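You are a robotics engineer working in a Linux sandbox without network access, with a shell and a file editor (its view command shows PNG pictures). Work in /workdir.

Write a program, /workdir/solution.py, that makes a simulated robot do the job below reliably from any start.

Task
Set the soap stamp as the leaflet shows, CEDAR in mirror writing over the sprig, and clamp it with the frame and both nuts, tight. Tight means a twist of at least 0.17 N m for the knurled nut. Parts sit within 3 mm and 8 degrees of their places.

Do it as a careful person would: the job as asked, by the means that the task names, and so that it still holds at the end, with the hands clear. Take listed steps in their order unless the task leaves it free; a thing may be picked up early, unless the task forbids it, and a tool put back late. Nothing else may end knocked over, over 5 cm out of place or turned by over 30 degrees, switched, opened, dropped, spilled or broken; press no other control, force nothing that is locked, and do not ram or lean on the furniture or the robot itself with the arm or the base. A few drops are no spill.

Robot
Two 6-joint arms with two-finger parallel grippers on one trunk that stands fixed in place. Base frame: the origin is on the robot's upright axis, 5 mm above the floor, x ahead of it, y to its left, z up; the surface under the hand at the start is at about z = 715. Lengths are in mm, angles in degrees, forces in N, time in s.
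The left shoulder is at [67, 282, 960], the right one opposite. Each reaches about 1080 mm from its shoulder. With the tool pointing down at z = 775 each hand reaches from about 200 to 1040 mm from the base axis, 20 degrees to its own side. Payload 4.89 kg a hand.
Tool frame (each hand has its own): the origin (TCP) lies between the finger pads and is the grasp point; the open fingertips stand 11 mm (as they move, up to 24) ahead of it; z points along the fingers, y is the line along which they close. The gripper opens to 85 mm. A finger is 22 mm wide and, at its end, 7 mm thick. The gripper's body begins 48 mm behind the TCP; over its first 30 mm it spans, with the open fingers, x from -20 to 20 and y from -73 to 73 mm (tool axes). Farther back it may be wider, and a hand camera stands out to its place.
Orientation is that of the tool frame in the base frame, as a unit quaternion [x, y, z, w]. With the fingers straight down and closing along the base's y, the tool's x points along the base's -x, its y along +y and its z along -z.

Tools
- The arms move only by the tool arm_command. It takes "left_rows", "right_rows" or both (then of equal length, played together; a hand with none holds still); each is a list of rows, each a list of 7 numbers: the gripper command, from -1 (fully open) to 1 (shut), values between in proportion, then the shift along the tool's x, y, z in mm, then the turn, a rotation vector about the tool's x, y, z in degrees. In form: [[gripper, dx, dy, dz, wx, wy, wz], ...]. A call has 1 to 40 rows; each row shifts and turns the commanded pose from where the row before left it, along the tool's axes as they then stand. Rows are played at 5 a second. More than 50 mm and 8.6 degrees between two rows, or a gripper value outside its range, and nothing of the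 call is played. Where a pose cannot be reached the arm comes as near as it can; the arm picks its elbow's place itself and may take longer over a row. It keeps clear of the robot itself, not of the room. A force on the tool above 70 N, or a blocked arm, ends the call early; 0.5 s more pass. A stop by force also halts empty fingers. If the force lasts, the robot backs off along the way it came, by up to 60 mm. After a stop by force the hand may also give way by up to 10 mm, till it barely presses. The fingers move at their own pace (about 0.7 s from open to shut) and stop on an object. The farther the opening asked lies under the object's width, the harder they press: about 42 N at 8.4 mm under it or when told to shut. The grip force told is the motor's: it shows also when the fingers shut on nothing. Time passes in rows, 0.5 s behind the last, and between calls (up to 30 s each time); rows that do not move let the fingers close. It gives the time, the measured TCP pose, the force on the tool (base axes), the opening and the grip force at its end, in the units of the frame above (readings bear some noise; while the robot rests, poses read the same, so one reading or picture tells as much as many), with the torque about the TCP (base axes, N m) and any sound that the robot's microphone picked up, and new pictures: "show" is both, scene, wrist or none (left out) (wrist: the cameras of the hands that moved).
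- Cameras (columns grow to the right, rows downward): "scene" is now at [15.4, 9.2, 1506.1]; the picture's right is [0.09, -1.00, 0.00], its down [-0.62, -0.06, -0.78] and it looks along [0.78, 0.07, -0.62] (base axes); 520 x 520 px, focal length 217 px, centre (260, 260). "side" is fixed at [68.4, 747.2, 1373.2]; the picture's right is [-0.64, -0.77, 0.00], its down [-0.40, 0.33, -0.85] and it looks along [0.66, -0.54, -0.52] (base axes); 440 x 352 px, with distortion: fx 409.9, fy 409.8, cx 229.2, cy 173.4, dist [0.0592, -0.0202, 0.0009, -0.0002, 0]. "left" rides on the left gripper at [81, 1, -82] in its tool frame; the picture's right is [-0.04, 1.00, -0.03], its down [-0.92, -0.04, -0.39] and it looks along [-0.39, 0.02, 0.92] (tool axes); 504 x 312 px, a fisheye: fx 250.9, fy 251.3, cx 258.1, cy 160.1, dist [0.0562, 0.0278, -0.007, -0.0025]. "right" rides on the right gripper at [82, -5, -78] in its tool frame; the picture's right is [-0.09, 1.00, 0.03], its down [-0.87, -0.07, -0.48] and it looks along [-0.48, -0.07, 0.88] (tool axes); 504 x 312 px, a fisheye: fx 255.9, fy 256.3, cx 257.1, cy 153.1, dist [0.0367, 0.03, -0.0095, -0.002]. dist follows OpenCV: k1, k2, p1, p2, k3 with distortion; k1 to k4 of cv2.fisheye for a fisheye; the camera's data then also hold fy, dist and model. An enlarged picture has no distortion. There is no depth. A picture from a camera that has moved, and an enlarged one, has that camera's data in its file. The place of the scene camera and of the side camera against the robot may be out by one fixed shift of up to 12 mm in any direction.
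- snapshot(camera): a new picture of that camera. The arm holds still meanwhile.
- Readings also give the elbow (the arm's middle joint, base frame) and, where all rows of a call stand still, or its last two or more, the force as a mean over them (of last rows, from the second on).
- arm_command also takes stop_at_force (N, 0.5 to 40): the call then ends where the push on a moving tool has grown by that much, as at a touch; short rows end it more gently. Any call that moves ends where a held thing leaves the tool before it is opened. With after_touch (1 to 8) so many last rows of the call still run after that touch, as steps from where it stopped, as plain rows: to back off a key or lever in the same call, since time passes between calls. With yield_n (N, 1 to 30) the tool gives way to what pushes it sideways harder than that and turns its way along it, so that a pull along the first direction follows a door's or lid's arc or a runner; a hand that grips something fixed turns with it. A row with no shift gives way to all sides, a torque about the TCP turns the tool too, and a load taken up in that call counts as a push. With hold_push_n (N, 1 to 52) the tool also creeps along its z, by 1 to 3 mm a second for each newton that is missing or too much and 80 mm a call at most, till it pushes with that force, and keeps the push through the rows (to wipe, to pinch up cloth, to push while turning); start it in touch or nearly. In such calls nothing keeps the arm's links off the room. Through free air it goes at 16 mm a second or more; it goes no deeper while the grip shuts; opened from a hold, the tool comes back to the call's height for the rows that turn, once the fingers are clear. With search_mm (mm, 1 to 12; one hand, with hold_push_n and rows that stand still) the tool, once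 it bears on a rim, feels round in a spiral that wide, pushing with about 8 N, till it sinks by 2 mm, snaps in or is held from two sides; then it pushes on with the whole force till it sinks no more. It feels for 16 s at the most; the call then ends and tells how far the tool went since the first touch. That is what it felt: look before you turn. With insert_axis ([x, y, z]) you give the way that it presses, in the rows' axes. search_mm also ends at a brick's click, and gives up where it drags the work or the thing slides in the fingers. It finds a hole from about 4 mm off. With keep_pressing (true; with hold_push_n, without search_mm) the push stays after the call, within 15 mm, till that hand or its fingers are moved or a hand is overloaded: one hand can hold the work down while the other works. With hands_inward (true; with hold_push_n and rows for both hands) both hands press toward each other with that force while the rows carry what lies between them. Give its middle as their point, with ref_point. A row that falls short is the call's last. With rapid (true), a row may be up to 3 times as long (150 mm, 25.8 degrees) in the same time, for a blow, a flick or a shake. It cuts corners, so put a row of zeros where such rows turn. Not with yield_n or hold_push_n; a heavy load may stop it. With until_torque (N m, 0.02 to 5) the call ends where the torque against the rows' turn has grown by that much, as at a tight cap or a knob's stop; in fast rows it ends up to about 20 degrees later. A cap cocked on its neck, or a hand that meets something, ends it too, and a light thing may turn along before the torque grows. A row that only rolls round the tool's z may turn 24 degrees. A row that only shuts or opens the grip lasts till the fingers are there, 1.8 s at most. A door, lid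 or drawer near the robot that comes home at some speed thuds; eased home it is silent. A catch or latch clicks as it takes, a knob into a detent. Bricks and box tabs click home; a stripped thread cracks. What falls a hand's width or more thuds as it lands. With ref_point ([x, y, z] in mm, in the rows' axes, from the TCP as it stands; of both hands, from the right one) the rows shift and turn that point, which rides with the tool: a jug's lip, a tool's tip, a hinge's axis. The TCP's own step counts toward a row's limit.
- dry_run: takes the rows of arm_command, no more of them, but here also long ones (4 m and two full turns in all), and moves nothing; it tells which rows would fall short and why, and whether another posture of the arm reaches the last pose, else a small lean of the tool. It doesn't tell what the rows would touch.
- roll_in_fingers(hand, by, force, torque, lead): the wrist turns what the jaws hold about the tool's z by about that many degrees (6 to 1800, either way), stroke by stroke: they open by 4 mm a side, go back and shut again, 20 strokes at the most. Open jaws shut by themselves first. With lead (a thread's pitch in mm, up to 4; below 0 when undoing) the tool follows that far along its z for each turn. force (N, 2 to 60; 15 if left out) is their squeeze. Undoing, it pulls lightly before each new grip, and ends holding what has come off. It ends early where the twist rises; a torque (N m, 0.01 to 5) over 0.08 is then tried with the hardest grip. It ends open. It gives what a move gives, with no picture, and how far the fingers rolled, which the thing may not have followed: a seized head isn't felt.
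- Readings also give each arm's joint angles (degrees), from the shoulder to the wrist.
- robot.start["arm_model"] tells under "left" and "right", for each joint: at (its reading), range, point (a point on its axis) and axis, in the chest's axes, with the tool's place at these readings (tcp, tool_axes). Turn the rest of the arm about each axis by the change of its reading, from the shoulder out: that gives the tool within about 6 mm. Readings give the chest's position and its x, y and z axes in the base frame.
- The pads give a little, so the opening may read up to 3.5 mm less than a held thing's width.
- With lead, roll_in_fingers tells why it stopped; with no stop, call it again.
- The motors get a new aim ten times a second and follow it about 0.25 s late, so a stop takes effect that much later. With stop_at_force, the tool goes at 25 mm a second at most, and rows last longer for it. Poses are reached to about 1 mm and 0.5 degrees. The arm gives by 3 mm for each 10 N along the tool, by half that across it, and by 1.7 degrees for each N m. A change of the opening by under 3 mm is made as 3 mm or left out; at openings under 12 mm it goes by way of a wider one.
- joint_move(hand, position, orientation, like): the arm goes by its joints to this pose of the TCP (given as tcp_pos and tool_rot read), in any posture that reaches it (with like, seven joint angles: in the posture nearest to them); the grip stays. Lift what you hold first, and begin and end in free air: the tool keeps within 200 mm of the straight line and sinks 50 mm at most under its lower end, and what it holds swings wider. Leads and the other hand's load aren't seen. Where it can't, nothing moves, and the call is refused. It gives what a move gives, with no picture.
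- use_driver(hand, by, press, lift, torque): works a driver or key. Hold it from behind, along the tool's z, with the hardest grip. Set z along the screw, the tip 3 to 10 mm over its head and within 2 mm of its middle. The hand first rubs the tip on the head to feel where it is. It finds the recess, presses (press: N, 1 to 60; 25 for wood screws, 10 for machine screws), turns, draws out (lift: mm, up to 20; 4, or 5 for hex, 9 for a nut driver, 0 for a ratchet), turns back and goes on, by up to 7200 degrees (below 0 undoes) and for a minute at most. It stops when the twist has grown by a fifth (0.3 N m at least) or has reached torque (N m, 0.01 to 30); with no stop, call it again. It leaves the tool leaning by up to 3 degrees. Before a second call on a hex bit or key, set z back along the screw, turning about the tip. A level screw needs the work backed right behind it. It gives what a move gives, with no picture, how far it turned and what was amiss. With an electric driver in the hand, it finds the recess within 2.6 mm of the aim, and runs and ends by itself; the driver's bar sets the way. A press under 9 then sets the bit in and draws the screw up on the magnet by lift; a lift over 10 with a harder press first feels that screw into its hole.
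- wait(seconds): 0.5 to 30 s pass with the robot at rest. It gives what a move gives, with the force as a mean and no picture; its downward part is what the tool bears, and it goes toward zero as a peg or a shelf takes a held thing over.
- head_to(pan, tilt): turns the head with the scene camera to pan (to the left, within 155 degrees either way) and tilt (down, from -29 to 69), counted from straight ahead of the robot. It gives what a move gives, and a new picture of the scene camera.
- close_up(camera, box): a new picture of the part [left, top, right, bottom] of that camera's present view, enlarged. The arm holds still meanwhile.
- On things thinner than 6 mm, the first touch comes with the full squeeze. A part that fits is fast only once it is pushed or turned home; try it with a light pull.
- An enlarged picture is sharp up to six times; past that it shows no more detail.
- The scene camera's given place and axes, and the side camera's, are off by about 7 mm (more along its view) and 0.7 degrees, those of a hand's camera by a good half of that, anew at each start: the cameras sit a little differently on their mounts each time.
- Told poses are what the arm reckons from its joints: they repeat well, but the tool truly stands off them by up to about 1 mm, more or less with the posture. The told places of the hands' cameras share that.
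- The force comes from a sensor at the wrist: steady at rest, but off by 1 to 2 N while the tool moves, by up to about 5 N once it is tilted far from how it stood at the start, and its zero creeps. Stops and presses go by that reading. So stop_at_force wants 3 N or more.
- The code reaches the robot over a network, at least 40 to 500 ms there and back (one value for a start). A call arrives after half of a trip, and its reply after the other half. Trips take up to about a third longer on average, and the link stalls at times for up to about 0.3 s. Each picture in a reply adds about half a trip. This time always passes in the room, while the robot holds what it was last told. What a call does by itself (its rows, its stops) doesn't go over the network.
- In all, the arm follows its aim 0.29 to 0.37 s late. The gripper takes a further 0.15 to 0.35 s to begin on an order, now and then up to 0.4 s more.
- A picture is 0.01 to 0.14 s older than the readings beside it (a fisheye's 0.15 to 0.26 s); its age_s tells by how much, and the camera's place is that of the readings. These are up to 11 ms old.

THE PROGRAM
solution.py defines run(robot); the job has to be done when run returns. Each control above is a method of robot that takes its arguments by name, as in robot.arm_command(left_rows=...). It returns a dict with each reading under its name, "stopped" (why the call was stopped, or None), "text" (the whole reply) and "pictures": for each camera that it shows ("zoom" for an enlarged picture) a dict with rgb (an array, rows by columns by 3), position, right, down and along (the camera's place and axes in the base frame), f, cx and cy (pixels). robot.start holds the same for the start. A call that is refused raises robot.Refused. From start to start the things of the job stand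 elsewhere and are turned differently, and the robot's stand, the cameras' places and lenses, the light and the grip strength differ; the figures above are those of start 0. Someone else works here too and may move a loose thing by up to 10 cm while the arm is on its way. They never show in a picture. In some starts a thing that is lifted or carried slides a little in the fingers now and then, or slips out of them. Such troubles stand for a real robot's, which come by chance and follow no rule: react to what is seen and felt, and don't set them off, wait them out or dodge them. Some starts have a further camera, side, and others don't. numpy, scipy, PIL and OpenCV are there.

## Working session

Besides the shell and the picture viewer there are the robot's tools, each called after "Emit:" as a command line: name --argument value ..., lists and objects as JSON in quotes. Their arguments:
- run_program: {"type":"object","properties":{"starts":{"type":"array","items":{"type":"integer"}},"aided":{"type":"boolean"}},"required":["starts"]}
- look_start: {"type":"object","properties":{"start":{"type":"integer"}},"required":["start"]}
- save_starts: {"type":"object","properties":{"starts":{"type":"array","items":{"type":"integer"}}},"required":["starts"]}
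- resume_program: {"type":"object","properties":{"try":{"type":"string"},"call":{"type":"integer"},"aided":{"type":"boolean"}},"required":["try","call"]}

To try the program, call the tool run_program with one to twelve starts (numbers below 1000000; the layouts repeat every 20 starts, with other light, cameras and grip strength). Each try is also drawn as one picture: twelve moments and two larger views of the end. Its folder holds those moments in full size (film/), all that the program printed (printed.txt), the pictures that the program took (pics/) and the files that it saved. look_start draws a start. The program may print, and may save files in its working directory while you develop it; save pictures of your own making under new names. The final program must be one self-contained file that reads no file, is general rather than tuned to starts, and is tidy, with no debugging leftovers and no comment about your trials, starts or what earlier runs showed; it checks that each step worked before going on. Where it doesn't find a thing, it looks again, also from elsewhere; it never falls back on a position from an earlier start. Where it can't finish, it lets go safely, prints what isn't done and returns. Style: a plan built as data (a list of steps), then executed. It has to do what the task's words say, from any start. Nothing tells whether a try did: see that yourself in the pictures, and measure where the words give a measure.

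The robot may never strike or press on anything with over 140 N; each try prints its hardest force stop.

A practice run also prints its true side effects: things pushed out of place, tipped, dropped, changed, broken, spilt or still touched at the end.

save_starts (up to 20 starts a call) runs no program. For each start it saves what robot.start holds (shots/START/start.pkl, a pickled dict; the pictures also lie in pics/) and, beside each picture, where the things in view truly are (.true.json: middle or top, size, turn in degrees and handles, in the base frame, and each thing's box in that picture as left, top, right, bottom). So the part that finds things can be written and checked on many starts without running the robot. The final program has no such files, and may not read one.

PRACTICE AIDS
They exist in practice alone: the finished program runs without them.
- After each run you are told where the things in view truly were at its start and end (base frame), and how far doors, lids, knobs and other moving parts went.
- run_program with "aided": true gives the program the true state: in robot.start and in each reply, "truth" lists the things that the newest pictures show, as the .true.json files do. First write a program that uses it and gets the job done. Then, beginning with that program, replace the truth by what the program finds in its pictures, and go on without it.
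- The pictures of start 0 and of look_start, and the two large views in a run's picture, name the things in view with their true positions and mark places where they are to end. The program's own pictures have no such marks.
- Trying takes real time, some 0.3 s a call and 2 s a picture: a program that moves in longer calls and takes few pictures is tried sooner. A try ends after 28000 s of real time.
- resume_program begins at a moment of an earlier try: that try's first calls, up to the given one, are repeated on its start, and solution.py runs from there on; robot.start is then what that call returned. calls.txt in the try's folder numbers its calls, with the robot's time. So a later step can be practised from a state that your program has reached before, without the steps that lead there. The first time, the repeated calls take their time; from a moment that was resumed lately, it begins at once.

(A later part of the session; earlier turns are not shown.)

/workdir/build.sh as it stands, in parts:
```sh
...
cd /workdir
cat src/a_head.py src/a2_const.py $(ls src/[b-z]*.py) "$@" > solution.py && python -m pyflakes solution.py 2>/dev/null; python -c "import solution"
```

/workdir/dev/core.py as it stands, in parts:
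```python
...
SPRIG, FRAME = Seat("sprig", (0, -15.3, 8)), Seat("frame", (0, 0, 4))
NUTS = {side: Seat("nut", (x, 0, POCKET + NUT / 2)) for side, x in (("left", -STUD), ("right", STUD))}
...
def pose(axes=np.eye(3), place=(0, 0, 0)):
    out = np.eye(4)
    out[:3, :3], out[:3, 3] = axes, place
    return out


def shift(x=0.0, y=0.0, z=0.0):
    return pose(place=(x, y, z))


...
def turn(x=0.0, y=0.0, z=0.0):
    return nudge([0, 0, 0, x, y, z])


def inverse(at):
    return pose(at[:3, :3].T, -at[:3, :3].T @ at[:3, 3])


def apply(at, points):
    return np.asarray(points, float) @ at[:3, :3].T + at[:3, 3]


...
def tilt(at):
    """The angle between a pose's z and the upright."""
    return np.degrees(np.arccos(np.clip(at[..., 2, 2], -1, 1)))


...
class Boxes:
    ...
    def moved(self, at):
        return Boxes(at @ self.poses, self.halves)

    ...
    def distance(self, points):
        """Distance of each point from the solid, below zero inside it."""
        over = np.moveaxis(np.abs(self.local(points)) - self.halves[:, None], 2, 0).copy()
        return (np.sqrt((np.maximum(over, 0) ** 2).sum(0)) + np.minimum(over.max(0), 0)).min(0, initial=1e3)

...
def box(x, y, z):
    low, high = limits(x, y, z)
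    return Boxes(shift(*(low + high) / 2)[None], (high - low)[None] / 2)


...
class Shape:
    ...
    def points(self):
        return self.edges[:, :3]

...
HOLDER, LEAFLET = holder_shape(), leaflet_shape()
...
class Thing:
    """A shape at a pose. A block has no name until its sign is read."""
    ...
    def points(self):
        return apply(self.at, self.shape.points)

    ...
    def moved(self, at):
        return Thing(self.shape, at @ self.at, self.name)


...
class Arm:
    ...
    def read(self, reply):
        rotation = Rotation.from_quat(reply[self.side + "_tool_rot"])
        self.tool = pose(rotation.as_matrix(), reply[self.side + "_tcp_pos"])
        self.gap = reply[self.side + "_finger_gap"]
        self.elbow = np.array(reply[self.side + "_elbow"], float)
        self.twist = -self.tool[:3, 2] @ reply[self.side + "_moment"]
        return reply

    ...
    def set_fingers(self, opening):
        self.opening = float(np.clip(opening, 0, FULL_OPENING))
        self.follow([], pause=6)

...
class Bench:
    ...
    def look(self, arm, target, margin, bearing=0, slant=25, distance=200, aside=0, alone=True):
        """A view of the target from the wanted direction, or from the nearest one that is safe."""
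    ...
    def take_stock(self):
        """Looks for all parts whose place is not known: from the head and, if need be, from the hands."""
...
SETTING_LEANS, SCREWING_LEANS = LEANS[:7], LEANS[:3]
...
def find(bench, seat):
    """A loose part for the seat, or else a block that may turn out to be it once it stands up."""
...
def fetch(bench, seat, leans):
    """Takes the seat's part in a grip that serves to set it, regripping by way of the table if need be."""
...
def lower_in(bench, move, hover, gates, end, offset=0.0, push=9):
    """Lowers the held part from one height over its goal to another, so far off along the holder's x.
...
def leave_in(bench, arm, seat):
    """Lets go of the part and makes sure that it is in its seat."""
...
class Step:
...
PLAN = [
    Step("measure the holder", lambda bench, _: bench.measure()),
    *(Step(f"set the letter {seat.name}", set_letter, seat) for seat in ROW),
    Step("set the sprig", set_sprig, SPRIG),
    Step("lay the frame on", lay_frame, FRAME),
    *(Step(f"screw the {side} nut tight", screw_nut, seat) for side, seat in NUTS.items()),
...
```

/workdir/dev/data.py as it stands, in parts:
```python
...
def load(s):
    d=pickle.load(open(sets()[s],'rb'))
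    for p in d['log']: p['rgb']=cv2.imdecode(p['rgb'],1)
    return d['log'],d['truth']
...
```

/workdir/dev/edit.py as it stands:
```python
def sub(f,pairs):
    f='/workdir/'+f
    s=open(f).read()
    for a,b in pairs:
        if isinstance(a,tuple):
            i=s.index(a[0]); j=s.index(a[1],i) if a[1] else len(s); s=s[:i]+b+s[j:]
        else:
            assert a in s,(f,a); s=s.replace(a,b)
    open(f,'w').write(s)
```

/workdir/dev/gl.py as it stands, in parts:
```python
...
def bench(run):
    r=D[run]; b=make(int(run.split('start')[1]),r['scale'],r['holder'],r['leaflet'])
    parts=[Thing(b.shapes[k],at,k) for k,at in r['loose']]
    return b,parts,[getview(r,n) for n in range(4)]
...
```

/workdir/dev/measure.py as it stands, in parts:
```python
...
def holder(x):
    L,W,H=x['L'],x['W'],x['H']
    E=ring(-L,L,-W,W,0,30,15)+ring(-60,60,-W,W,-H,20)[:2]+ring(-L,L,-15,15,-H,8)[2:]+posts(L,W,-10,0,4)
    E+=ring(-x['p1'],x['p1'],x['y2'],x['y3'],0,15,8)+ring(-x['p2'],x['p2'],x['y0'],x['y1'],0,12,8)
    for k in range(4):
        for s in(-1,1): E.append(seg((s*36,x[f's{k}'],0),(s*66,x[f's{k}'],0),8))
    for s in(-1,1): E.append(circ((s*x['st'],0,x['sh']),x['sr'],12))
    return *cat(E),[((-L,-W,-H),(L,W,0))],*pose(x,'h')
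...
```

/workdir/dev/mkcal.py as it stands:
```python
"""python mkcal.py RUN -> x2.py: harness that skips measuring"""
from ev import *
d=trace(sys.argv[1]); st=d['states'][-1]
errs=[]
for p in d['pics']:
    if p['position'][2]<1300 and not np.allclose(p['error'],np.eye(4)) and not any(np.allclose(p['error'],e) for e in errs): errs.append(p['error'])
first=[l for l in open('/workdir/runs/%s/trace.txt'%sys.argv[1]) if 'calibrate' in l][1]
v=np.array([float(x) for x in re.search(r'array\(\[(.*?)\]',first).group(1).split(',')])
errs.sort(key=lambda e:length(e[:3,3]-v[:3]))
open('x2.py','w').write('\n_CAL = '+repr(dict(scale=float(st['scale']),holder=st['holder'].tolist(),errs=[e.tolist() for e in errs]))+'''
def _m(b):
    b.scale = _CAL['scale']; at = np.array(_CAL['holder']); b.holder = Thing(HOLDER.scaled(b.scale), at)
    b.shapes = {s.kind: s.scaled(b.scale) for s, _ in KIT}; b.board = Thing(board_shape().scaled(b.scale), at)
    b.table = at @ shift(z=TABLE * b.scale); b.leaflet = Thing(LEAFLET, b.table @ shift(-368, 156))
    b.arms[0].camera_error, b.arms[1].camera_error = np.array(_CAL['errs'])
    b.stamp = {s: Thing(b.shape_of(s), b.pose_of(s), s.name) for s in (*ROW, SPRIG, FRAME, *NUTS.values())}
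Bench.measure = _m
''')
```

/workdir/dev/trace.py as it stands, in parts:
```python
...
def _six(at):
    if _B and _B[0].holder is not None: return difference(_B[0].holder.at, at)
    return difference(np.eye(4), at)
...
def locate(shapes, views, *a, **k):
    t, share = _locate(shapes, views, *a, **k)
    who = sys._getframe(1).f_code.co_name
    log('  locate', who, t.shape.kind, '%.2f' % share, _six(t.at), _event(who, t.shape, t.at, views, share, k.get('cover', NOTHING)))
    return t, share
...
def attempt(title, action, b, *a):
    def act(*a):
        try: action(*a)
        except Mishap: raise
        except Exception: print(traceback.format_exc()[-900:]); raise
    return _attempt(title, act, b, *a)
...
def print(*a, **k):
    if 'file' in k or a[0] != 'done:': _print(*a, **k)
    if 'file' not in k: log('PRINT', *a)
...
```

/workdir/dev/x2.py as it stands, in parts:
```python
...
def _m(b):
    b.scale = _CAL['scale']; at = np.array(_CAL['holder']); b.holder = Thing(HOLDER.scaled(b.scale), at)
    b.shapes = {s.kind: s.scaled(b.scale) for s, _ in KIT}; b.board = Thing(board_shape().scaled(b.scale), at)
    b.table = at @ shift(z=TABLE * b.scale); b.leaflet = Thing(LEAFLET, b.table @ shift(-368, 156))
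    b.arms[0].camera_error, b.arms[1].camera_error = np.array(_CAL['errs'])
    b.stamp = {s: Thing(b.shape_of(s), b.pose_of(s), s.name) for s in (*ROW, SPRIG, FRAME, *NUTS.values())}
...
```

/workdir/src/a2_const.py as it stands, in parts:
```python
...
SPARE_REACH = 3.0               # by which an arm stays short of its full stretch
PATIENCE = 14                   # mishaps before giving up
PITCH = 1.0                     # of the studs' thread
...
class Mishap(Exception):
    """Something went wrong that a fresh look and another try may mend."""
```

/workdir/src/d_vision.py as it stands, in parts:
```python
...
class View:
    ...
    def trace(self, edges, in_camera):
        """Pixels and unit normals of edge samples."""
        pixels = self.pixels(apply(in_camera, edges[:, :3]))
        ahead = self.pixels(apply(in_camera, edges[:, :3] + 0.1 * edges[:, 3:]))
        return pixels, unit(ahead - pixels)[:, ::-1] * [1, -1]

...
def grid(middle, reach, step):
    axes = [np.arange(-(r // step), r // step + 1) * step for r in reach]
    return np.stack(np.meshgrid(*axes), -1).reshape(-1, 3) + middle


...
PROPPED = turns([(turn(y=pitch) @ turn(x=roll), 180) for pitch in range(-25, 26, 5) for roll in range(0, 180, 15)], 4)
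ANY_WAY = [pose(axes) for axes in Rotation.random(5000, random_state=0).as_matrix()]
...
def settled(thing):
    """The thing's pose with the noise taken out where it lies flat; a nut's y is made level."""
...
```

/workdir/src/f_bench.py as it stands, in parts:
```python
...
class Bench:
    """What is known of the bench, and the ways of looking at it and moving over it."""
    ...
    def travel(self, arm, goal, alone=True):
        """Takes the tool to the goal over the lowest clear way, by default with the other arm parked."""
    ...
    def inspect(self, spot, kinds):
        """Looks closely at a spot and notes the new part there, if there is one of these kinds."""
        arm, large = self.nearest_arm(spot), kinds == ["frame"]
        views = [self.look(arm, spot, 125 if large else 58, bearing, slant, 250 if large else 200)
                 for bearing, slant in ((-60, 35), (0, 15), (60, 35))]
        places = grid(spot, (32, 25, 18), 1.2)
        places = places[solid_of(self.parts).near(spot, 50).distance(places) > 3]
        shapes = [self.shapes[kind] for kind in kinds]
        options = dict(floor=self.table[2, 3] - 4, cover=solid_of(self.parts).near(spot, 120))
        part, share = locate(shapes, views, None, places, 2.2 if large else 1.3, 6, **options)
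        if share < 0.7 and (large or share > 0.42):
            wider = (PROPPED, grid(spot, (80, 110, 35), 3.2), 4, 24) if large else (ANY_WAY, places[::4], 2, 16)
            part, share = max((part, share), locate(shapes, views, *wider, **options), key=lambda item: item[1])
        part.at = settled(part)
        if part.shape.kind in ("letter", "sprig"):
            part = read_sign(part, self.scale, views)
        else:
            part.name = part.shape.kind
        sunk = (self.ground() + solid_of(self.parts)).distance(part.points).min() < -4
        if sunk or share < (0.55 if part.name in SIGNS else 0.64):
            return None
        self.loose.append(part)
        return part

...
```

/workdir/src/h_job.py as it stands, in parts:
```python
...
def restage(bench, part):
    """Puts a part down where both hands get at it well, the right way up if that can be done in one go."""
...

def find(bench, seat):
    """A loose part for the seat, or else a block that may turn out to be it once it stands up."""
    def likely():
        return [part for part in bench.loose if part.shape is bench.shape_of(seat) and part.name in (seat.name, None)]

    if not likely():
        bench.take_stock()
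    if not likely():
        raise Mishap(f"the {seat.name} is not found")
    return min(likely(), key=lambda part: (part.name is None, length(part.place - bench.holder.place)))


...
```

```bash
cd /workdir && python - <<'E'
import sys; sys.path.insert(0,'dev')
from edit import sub
sub('src/f_bench.py',[(('        if share < 0.7 and (large or share > 0.42):','        part.at = settled(part)'),'''        if large and share < 0.7:
            propped = locate(shapes, views, PROPPED, grid(spot, (80, 110, 35), 3.2), 4, 24, **options)
            part, share = propped if propped[1] > 0.7 else (part, share)
        elif 0.42 < share < 0.7:
            part, share = max((part, share), locate(shapes, views, ANY_WAY, places[::4], 2, 16, **options),
                              key=lambda item: item[1])
''')])
E
cat > dev/x.py <<'E'

_DROPS = [(0, -22, 0, 0), (35, 0, 0, 0), (75, 10, 10, 0), (8, 6, 12, 0), (115, 30, 0, 0), (0, 12, 0, 25), (15, -45, 5, 0), (30, 10, 45, 0)]
def _tq(b, _):
    for s in (FRAME, *NUTS.values()): del b.stamp[s]
    nuts = []; got = []
    _fb = Bench.find_brass
    def fb(b, views):
        if nuts: b.loose += [n for n in nuts if n not in b.loose]
        else: _fb(b, views); nuts.extend(p for p in b.loose if p.name == 'nut')
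    Bench.find_brass = fb
    def get(b):
        if FRAME in b.stamp: b.loose.append(b.stamp.pop(FRAME)); print('  seated')
        p = find(b, FRAME); print('  at', _six(p.at)[:3].round(), 'tilt', round(tilt(p.at)), 'stamp', len(b.stamp), 'call', _N[0])
        got.append(fetch(b, FRAME, SETTING_LEANS))
    for drop in _DROPS + [None]:
        for n in range(4):
            attempt('recover', recover, b)
            if attempt('  get', get, b): break
        else: return
        if not drop: break
        m = got[-1]; x, y, yaw, roll = drop; print('drop', drop)
        def go(b):
            b.travel(m.arm, b.holder.at @ shift(x, y, 42) @ turn(z=yaw) @ turn(x=roll) @ inverse(b.holder.at) @ m.goal @ m.grip.tool)
            m.arm.load = None; m.arm.set_fingers(85)
        attempt('  go', go, b)
    lower_in(b, got[-1], 36, (22,), -1.5, push=5.5); leave_in(b, got[-1].arm, FRAME)
PLAN[1:] = [Step('drops', _tq)]
PATIENCE = 1
E
./build.sh; cd dev && python mkcal.py 032_start314 && cd .. && python - <<'E'
import pickle,numpy as np
d=pickle.load(open('/workdir/runs/032_start314/trace.pkl','rb'))
e=[p['error'] for p in d['pics'] if p['position'][2]>1300][-1]
s=open('/workdir/dev/x2.py').read()
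s=s.replace("b.leaflet = Thing(LEAFLET, b.table @ shift(-368, 156))","b.leaflet = Thing(LEAFLET, np.array(%r)); b.head.camera_error = np.array(%r)"%(d['states'][-1]['leaflet'].tolist(),e.tolist()))
open('/workdir/dev/x2.py','w').write(s)
E
./build.sh dev/trace.py dev/resume.py dev/x.py dev/x2.py
```

```text
(no output)
```

Emit:
resume_program --try "032_start314" --call 269

```text
start 314: the program ran to its end; ended at 2055 s after 449 calls; force stops 0; side effects: none; picture: runs/033_start314/film.png
truly, at the start (base frame, mm): letter block middle [742.0, 136.0, 741.0], turned -173.0 degrees; letter block middle [729.0, 187.0, 741.0], turned 145.0 degrees; letter block middle [749.0, 253.0, 741.0], turned -101.0 degrees; letter block middle [593.0, 174.0, 729.0], turned 91.0 degrees; letter block middle [766.0, 285.0, 741.0], turned -100.0 degrees; sprig block middle [657.0, -495.0, 729.0], turned 157.0 degrees; clamp frame middle [811.0, -302.0, 741.0], turned 90.0 degrees; knurled nut middle [741.0, -345.0, 731.0], turned 56.0 degrees; knurled nut middle [544.0, -306.0, 719.0], turned 0.0 degrees; type holder middle [734.0, -73.0, 744.0], turned -87.0 degrees; type board middle [734.0, -73.0, 726.0], turned -87.0 degrees
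truly, at the end (base frame, mm): letter block middle [748.0, -97.0, 752.0], turned -87.0 degrees; letter block middle [747.0, -84.0, 752.0], turned -87.0 degrees; letter block middle [747.0, -71.0, 752.0], turned -87.0 degrees; letter block middle [746.0, -59.0, 752.0], turned -87.0 degrees; letter block middle [745.0, -46.0, 752.0], turned -87.0 degrees; sprig block middle [719.0, -73.0, 752.0], turned -87.0 degrees; clamp frame middle [743.0, -92.0, 761.0], turned 24.0 degrees; knurled nut middle [741.0, -345.0, 731.0], turned 56.0 degrees; knurled nut middle [544.0, -306.0, 719.0], turned 0.0 degrees
  at [22. 41.  4.] tilt 49 stamp 6 call 27
drop (0, -22, 0, 0)
  at [ -1. -29.   8.] tilt 25 stamp 6 call 69
  get: the fingers did not shut squarely on the frame
  at [ -1. -31.   4.] tilt 0 stamp 6 call 94
  get: the frame slipped out of the fingers
  at [ -79. -224.  -28.] tilt 0 stamp 6 call 139
drop (35, 0, 0, 0)
  at [36. -3. 23.] tilt 5 stamp 3 call 195
drop (75, 10, 10, 0)
  at [79. 11. 10.] tilt 18 stamp 4 call 249
drop (8, 6, 12, 0)
  at [ 8.  9. 24.] tilt 8 stamp 5 call 303
drop (115, 30, 0, 0)
  at [115.  33.   1.] tilt 4 stamp 6 call 327
drop (0, 12, 0, 25)
  at [-1. 24. 10.] tilt 25 stamp 6 call 351
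drop (15, -45, 5, 0)
  at [ 14. -63.  -6.] tilt 21 stamp 6 call 375
drop (30, 10, 45, 0)
  at [31. 11. 19.] tilt 14 stamp 5 call 429
drops: the frame slipped out of the fingers
not done: drops
twists calls 445 pictures 182 cpu 226
```

```bash
cd /workdir && python - <<'E'
import sys; sys.path.insert(0,'dev')
from edit import sub
sub('src/a2_const.py',[('PATIENCE = 14 ','PATIENCE = 20 ')])
sub('src/h_job.py',[('''def find(bench, seat):''','''def clear_holder(bench, wanted):
    """Takes the topmost unwanted part off the holder. It may have hidden a seat, so the plan needs a fresh look."""
    above = box(85, 29, 80).moved(bench.holder.at)
    fallen = [part for part in bench.loose if part not in wanted and above.distance(part.points).min() < 0]
    if fallen:
        part = max(fallen, key=lambda part: part.points[:, 2].max())
        restage(bench, part)
        raise Mishap(f"a loose {part.shape.kind} lay on the holder")


def find(bench, seat):'''),
('''        bench.take_stock()
    if not likely():''','''        bench.take_stock()
        clear_holder(bench, likely())
    if not likely():''')])
E
cat > dev/x.py <<'E'

_DROPS = {'frame': [(35, 0, 0), (8, 6, 12), (0, -10, 30)], 'nut': [(-8, 13, 0), (5, -14, 0), (20, -3, 0), (42, 10, 0)]}
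_li = lower_in
def lower_in(b, m, *a, **k):
    kind = m.arm.load.shape.kind
    if not _DROPS.get(kind): return _li(b, m, *a, **k)
    x, y, yaw = _DROPS[kind].pop(0)
    b.travel(m.arm, shift(*apply(b.holder.at, [x, y, 42])) @ turn(z=yaw) @ pose(m.goal[:3, :3]) @ m.grip.tool)
    m.arm.load = None; m.arm.set_fingers(85)
    raise Mishap('TEST DROP %s call %d' % ((x, y, yaw), _N[0]))
def _t(b, _):
    for s in (FRAME, *NUTS.values()): del b.stamp[s]
PLAN.insert(1, Step('t', _t))
PATIENCE = 24
E
./build.sh dev/trace.py dev/resume.py dev/x.py dev/x2.py
```

```text
(no output)
```

Emit:
resume_program --try "032_start314" --call 269

```text
start 314: the program ran to its end; ended at 8117 s after 2729 calls; force stops 0; side effects: none; picture: runs/034_start314/film.png
truly, at the start (base frame, mm): letter block middle [742.0, 136.0, 741.0], turned -173.0 degrees; letter block middle [729.0, 187.0, 741.0], turned 145.0 degrees; letter block middle [749.0, 253.0, 741.0], turned -101.0 degrees; letter block middle [593.0, 174.0, 729.0], turned 91.0 degrees; letter block middle [766.0, 285.0, 741.0], turned -100.0 degrees; sprig block middle [657.0, -495.0, 729.0], turned 157.0 degrees; clamp frame middle [811.0, -302.0, 741.0], turned 90.0 degrees; knurled nut middle [741.0, -345.0, 731.0], turned 56.0 degrees; knurled nut middle [544.0, -306.0, 719.0], turned 0.0 degrees; type holder middle [734.0, -73.0, 744.0], turned -87.0 degrees; type board middle [734.0, -73.0, 726.0], turned -87.0 degrees
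truly, at the end (base frame, mm): letter block middle [748.0, -97.0, 752.0], turned -86.0 degrees; letter block middle [747.0, -83.0, 752.0], turned -87.0 degrees; letter block middle [746.0, -71.0, 752.0], turned -87.0 degrees; letter block middle [745.0, -59.0, 752.0], turned -87.0 degrees; letter block middle [745.0, -46.0, 752.0], turned -87.0 degrees; sprig block middle [719.0, -73.0, 752.0], turned -87.0 degrees; clamp frame middle [734.0, -72.0, 749.0], turned 93.0 degrees; knurled nut middle [730.0, -4.0, 758.0], turned 131.0 degrees; knurled nut middle [721.0, -100.0, 763.0], turned 7.0 degrees
lay the frame on: the frame slipped out of the fingers
lay the frame on: TEST DROP (35, 0, 0) call 69
set the letter R: a loose frame lay on the holder
lay the frame on: TEST DROP (8, 6, 12) call 274
lay the frame on: TEST DROP (0, -10, 30) call 328
set the letter C: a loose frame lay on the holder
screw the left nut tight: TEST DROP (-8, 13, 0) call 555
screw the left nut tight: the nut slipped out of the fingers
screw the left nut tight: TEST DROP (20, -3, 0) call 727
screw the left nut tight: the nut is not found
screw the left nut tight: the nut is not found
screw the left nut tight: the nut is not found
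screw the left nut tight: the nut is not found
screw the left nut tight: the nut is not found
screw the left nut tight: the nut is not found
screw the left nut tight: the nut is not found
screw the left nut tight: the nut is not found
screw the left nut tight: the nut is not found
screw the left nut tight: the nut is not found
screw the left nut tight: TEST DROP (42, 10, 0) call 2073
screw the left nut tight: the fingers did not get round the nut
screw the right nut tight: the nut is not found
screw the right nut tight: the nut is not found
screw the right nut tight: the nut is not found
not done: screw the right nut tight
twists 0.36 calls 2725 pictures 1266 cpu 656
```

```bash
cd /workdir && ls runs | tail -5 && wc -l src/* && cat src/f_bench.py
```

```text
032_start316
032_start318
032_start319
033_start314
034_start314
   46 src/a2_const.py
   15 src/a_head.py
   64 src/b_geometry.py
  199 src/c_shapes.py
  356 src/d_vision.py
  204 src/e_arm.py
  286 src/f_bench.py
  144 src/g_grasp.py
  356 src/h_job.py
 1670 total


# ---------------------------------------------------------------- the bench

class Bench:
    """What is known of the bench, and the ways of looking at it and moving over it."""

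    def __init__(self, robot):
        self.robot = robot
        self.arms = [Arm(robot, side) for side in ("left", "right")]
        self.head = Head(robot)
        self.table = shift(z=ROUGH_TABLE)
        self.scale, self.shapes = 1.0, {}
        self.holder = self.board = self.leaflet = None
        self.loose, self.stamp = [], {}
        self.misses = []            # tool poses at which a grip has failed

    @property
    def parts(self):
        return [*self.stamp.values(), *self.loose]

    def pose_of(self, seat):
        return self.holder.at @ shift(*np.multiply(seat.place, self.scale))

    def shape_of(self, seat):
        return self.shapes.get(seat.name, self.shapes["letter"])

    def other(self, arm):
        return self.arms[arm is self.arms[0]]

    def ground(self):
        """The solid on which parts may lie: table, board and holder."""
        return box(2000, 2000, (-100, 0)).moved(self.table) + solid_of(filter(None, (self.board, self.holder)))

    def obstacles(self, without=None):
        """All solids: the ground, the parts, the leaflet and the room taken by what else stands behind the board."""
        solid = self.ground() + solid_of(part for part in self.parts if part is not without)
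        if self.leaflet:
            clutter = box((0, 800), (175, 500), (0, 50)) + box((0, 800), (200, 500), (0, 115))
            solid += LEAFLET.solid.moved(self.leaflet.at @ shift(y=-4.5)) + clutter.moved(self.table)
        return solid

    def travel(self, arm, goal, alone=True):
        """Takes the tool to the goal over the lowest clear way, by default with the other arm parked."""
        if alone:
            self.park(self.other(arm))
        solid, ways = self.obstacles() + self.other(arm).bulk(), []
        for height, back in ((70, 0), (95, 0), (120, 0), (150, 0), (190, 0), (190, 70), (250, 140)):
            first, last = (arm.within_reach(shift(-back, 0, max(self.table[2, 3] + height - end[2, 3], 0)) @ end)
                           for end in (arm.tool, goal))
            path = [first, *arm.swing_path(first, last)]
            ways.append((min(solid.clearance(arm.outline(tool)) for tool in path), path))
            if ways[-1][0] > (14 if arm.load else 45):
                break
        stopped = arm.follow(max(ways, key=lambda way: way[0])[1] + [goal], 30 if arm.load else 45, pause=3)
        if stopped:
            raise Mishap(f"the {arm.side} arm was stopped on its way ({stopped})")

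    def park(self, *arms):
        for arm in arms:
            if length(arm.tool[:3, 3] - arm.rest[:3, 3]) > 30:
                self.travel(arm, arm.rest, alone=False)

    def nearest_arm(self, point):
        return min(self.arms, key=lambda arm: length(arm.base - point))

    def look(self, arm, target, margin, bearing=0, slant=25, distance=200, aside=0, alone=True):
        """A view of the target from the wanted direction, or from the nearest one that is safe."""
        if alone:
            self.park(self.other(arm))
        ahead = heading(target - arm.base)
        aim = target + aside * turn(z=ahead)[:3, 1]
        solid = self.obstacles() + self.other(arm).bulk() + box(2000, 2000, (0, 50)).moved(self.table)
        for straighter, flatter, farther in sorted(itertools.product(range(4), range(5), range(6)), key=sum):
            tool = arm.viewpoint(aim, ahead + bearing * (1 - straighter / 4), slant + 8 * flatter,
                                 distance + 25 * farther)
            if arm.strain(tool) < 1.2 and solid.clearance(arm.outline(tool)) > 15:
                self.travel(arm, tool, alone)
                arm.open_wide()
                return arm.close_up(target, margin)
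        raise Mishap("there is no safe place to look from")

    def find_holder(self):
        """Finds holder and leaflet roughly with the scene camera, turning the head where needed."""
        shapes = [HOLDER.scaled(scale) for scale in SCALES]
        for pan, distance in ((0, 800), (0, 600), (25, 750), (-25, 750)):
            middle = apply(turn(z=pan), [distance, 0, ROUGH_TABLE - TABLE])
            self.head.face(middle)
            hits = scan(shapes[2], self.head.close_up(middle, 400), around(turn(z=-90), 45, 3),
                        grid(middle, (300, 400, 0), 100), 52, 2.5)
            for _, at in hits[:3]:
                self.holder, share = locate(shapes, [self.head.close_up(at[:3, 3], 150)], around(at, 4, 2),
                                            grid(at[:3, 3], (25, 15, 0), 1), 2, 1, spreads=(10, 10, 1, 1, 1, 3))
                if share > 0.6:
                    return self.lay_out()
        self.holder = None
        raise Mishap("the holder is not in sight")

    def lay_out(self):
        """Places board and table under the holder and finds the leaflet behind them."""
        level = levelled(self.holder.at)
        self.board = Thing(board_shape().scaled(self.scale), level)
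        self.table = level @ shift(z=TABLE * self.scale)
        view = self.head.close_up(apply(self.table, [0, 200, 100]), 680)
        middles = apply(self.table, grid([0, 200, 0], (480, 60, 0), 60))
        self.leaflet = Thing(LEAFLET, scan(LEAFLET, view, around(level, 12, 3), middles, 36, 5)[0][1])
        self.leaflet.at, _ = fit(LEAFLET, self.leaflet.at, [view, self.head.close_up(self.leaflet.points, 30)], 6,
                                 (20, 20, 0.01, 1, 0.01, 5), axes=level)

    def sight_holder(self, arm):
        """Views of the holder from all round, each with the holder as that view alone shows it."""
        sightings, at = [], self.holder.at
        for stand in ((0, 25, 290, 0), (-80, 25, 220, 0), (0, 42, 250, 100), (0, 12, 250, -100), (80, 25, 220, 0)):
            view = self.look(arm, at[:3, 3], 115 if sightings else 150, *stand)
            thing, share = locate([HOLDER.scaled(scale) for scale in SCALES], [view], around(at, 4, 1),
                                  grid(at[:3, 3], (45, 45, 0), 1), 2, 2, spreads=(10, 10, 20, 1, 1, 3))
            if share > 0.6:
                sightings.append((view, thing))
                at = sightings[0][1].at
        if len(sightings) < 4:
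            raise Mishap(f"the {arm.side} camera does not show the holder well")
        return sightings

    def feel_holder(self, arm, at, scale):
        """The height of the holder's top, felt with shut fingers between a stud and the pockets."""
        spot = min(apply(at, np.array([[-52, 0, 0], [52, 0, 0]]) * scale), key=lambda point: length(point - arm.base))
        for lean in range(0, 40, 4):
            axes = turn(z=heading(at[:3, 1])) @ turn(y=-lean) @ DOWN
            tool = shift(*spot) @ axes @ shift(x=-8 if lean else 0, z=-fingertip(0))
            if arm.posture(tool)[1] > 15:
                break
        arm.set_fingers(0)
        self.travel(arm, shift(z=22) @ tool)
        if not arm.follow([shift(z=-15) @ tool], stride=1.2, pause=0, stop_at_force=5):
            raise Mishap("the holder is not felt where it is seen")
        return arm.spheres(arm.tool, 0)[:, 2].min()

    def measure(self):
        """Measures the holder's pose and size and, by it, the errors of all three cameras."""
        self.park(*self.arms)
        self.find_holder()
        poses, scales = [], []
        for arm in self.arms:
            sightings = self.sight_holder(arm)
            height = self.feel_holder(arm, *calibrate(sightings)[1:])
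            arm.camera_error, at, scale = calibrate(sightings, height)
            poses.append(at)
            scales.append(scale)
            self.scale = np.mean(scales)
            self.holder = Thing(HOLDER.scaled(self.scale), levelled(np.mean(poses, 0)))
        self.shapes = {shape.kind: shape.scaled(self.scale) for shape, _ in KIT}
        self.park(*self.arms)
        self.correct_head()
        self.lay_out()

    def correct_head(self):
        holder, at = self.holder.shape, self.holder.at
        views = [self.head.close_up(apply(at, [x, 0, 0]), 200) for x in (0, -300, 300)]
        seen, _ = locate([holder], views[:1], around(at, 0, 1), grid(at[:3, 3], (60, 50, 0), 1), 2, 1,
                         spreads=(10, 10, 0.1, 0.1, 0.1, 1))
        rough = inverse(views[0].told) @ shift(*at[:3, 3] - seen.place) @ views[0].camera
        edges = np.vstack([holder.visible(at, views[0]), board_shape().scaled(self.scale).edges])
        values, _ = adjust(views, lambda v, view: edges, lambda v, view: inverse(view.told @ rough @ nudge(v)) @ at,
                           (15, 15, 15, 1, 1, 1), narrowing(4, 0.8))
        self.head.camera_error = rough @ nudge(values)

    def missing(self):
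        """The kinds of part of which not all are found."""
        return [shape.kind for shape, count in KIT if sum(part.shape.kind == shape.kind for part in self.parts) < count]

    def inspect(self, spot, kinds):
        """Looks closely at a spot and notes the new part there, if there is one of these kinds."""
        arm, large = self.nearest_arm(spot), kinds == ["frame"]
        views = [self.look(arm, spot, 125 if large else 58, bearing, slant, 250 if large else 200)
                 for bearing, slant in ((-60, 35), (0, 15), (60, 35))]
        places = grid(spot, (32, 25, 18), 1.2)
        places = places[solid_of(self.parts).near(spot, 50).distance(places) > 3]
        shapes = [self.shapes[kind] for kind in kinds]
        options = dict(floor=self.table[2, 3] - 4, cover=solid_of(self.parts).near(spot, 120))
        part, share = locate(shapes, views, None, places, 2.2 if large else 1.3, 6, **options)
        if large and share < 0.7:
            propped = locate(shapes, views, PROPPED, grid(spot, (80, 110, 35), 3.2), 4, 24, **options)
            part, share = propped if propped[1] > 0.7 else (part, share)
        elif 0.42 < share < 0.7:
            part, share = max((part, share), locate(shapes, views, ANY_WAY, places[::4], 2, 16, **options),
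                              key=lambda item: item[1])
        part.at = settled(part)
        if part.shape.kind in ("letter", "sprig"):
            part = read_sign(part, self.scale, views)
        else:
            part.name = part.shape.kind
        sunk = (self.ground() + solid_of(self.parts)).distance(part.points).min() < -4
        if sunk or share < (0.55 if part.name in SIGNS else 0.64):
            return None
        self.loose.append(part)
        return part

    def overviews(self, by_hand):
        """Views that cover the table, from the head or from the hands."""
        if not by_hand:
            self.park(*self.arms)
            return [self.head.close_up(apply(self.table, [x, -40, 0]), 215) for x in (-420, -140, 140, 420)]
        spots = apply(self.table, [[x, y, 0] for x in range(-440, 441, 220) for y in (-170, 70)])
        return [self.look(self.nearest_arm(spot), spot, 170, 0, 12, 330) for spot in spots]

    def in_reach(self, spot):
        return 330 < length((self.nearest_arm(spot).base - spot)[:2]) < 1100

    def find_frame(self, views):
        middles = apply(self.table, grid([0, -40, 26], (560, 240, 0), 80))
        hits = sorted((hit for view in views
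                       for hit in scan(self.shapes["frame"], view, around(self.table, 88, 4), middles, 44, 2.5)),
                      key=lambda item: -item[0])
        for at in [*(at for _, at in hits[:4]), self.holder.at]:
            if self.in_reach(at[:3, 3]) and self.inspect(at[:3, 3], ["frame"]):
                return

    def find_brass(self, views):
        maps = [Glints(view, self.table) for view in views]
        known, misses = [thing.points for thing in (self.leaflet, *self.parts) if thing.name != "frame"], 0
        while (kinds := [kind for kind in self.missing() if kind != "frame"]) and misses < 7:
            for glints, points in itertools.product(maps, known):
                glints.strike(points)
            _, ray = max((glints.strongest() for glints in maps), key=lambda item: item[0])
            spot = ray[np.argmax(self.ground().distance(ray) < 14)]
            part = self.in_reach(spot) and self.inspect(spot, kinds)
            known = [part.points if part else grid(spot, (10, 10, 10), 10)]
            misses += not part

    def take_stock(self):
        """Looks for all parts whose place is not known: from the head and, if need be, from the hands."""
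        for by_hand in (False, True):
            if self.missing():
                views = self.overviews(by_hand)
                if "frame" in self.missing():
                    self.find_frame(views)
                self.find_brass(views)

    def anchor(self, view, cover):
        """Shifts a view's camera so that the holder appears where it is known to be, if the view shows it."""
        at, share = fit(self.holder.shape, self.holder.at, [view], 2.5, (1, 1, 0.2, 0.03, 0.03, 0.3), cover)
        if share > 0.55:
            view.camera = self.holder.at @ inverse(at) @ view.camera

    def follow_holder(self, views):
        """Notes the holder's new place if the views show that it has been pushed along the board."""
        shape, at = self.holder.shape, self.holder.at
        if FRAME in self.stamp:
            frame = self.shapes["frame"].edges + np.r_[FRAME.place, 0, 0, 0] * self.scale
            shape = Shape(shape.kind, shape.solid, np.vstack([shape.edges, frame]))
        seen, share = locate([shape], views, around(at, 3, 1), grid(at[:3, 3], (10, 10, 0), 1), 1.5, 3,
                             spreads=(3, 3, 0.01, 0.01, 0.01, 1), cover=solid_of(self.stamp.values()))
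        if share > 0.6 and length(difference(at, seen.at)) > 2:
            self.holder.at = seen.at

    def seen_in(self, seat, views):
        """The part that the views show in a seat, if any. A nut may stand anywhere on its thread."""
        shape, at = self.shape_of(seat), self.pose_of(seat)
        cover = solid_of([self.holder, *(part for other, part in self.stamp.items() if other != seat)])
        if seat.name in SIGNS:
            part = read_sign(Thing(shape, at), self.scale, views, reach=3)
        else:
            places = grid(at[:3, 3] + 4 * UP, (0, 0, 5), 0.5) if seat.name == "nut" else at[None, :3, 3]
            part, share = locate([shape], views, around(at, 0, 1), places, 1.3, 1,
                                 spreads=(2, 2, 2, 1, 1, 1), cover=cover)
            part.name = seat.name if share > 0.62 else None
        off = difference(at, part.at)
        high = STUD_TOP - POCKET if seat.name == "nut" else 1.5
        if part.name == seat.name and length(off[:2]) < 3.2 and -1.5 < off[2] < high and length(off[3:]) < 6:
            return part
        return None

    def check_stamp(self, arm):
        """Looks which seats are filled, and looks again from elsewhere where an expected part is not seen."""
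        found = {}
        for stands in (((-45, 28), (45, 28)), ((-80, 15), (15, 22)), ((80, 15), (-15, 38))):
            views = [self.look(arm, self.holder.place + 10 * UP, 98, *stand, 215) for stand in stands]
            self.follow_holder(views)
            for view in views:
                self.anchor(view, solid_of(self.stamp.values()))
            for seat in (*ROW, SPRIG, FRAME, *NUTS.values()):
                if seat not in found and (part := self.seen_in(seat, views)):
                    found[seat] = part
            if set(self.stamp) <= set(found):
                break
        self.stamp = found
```

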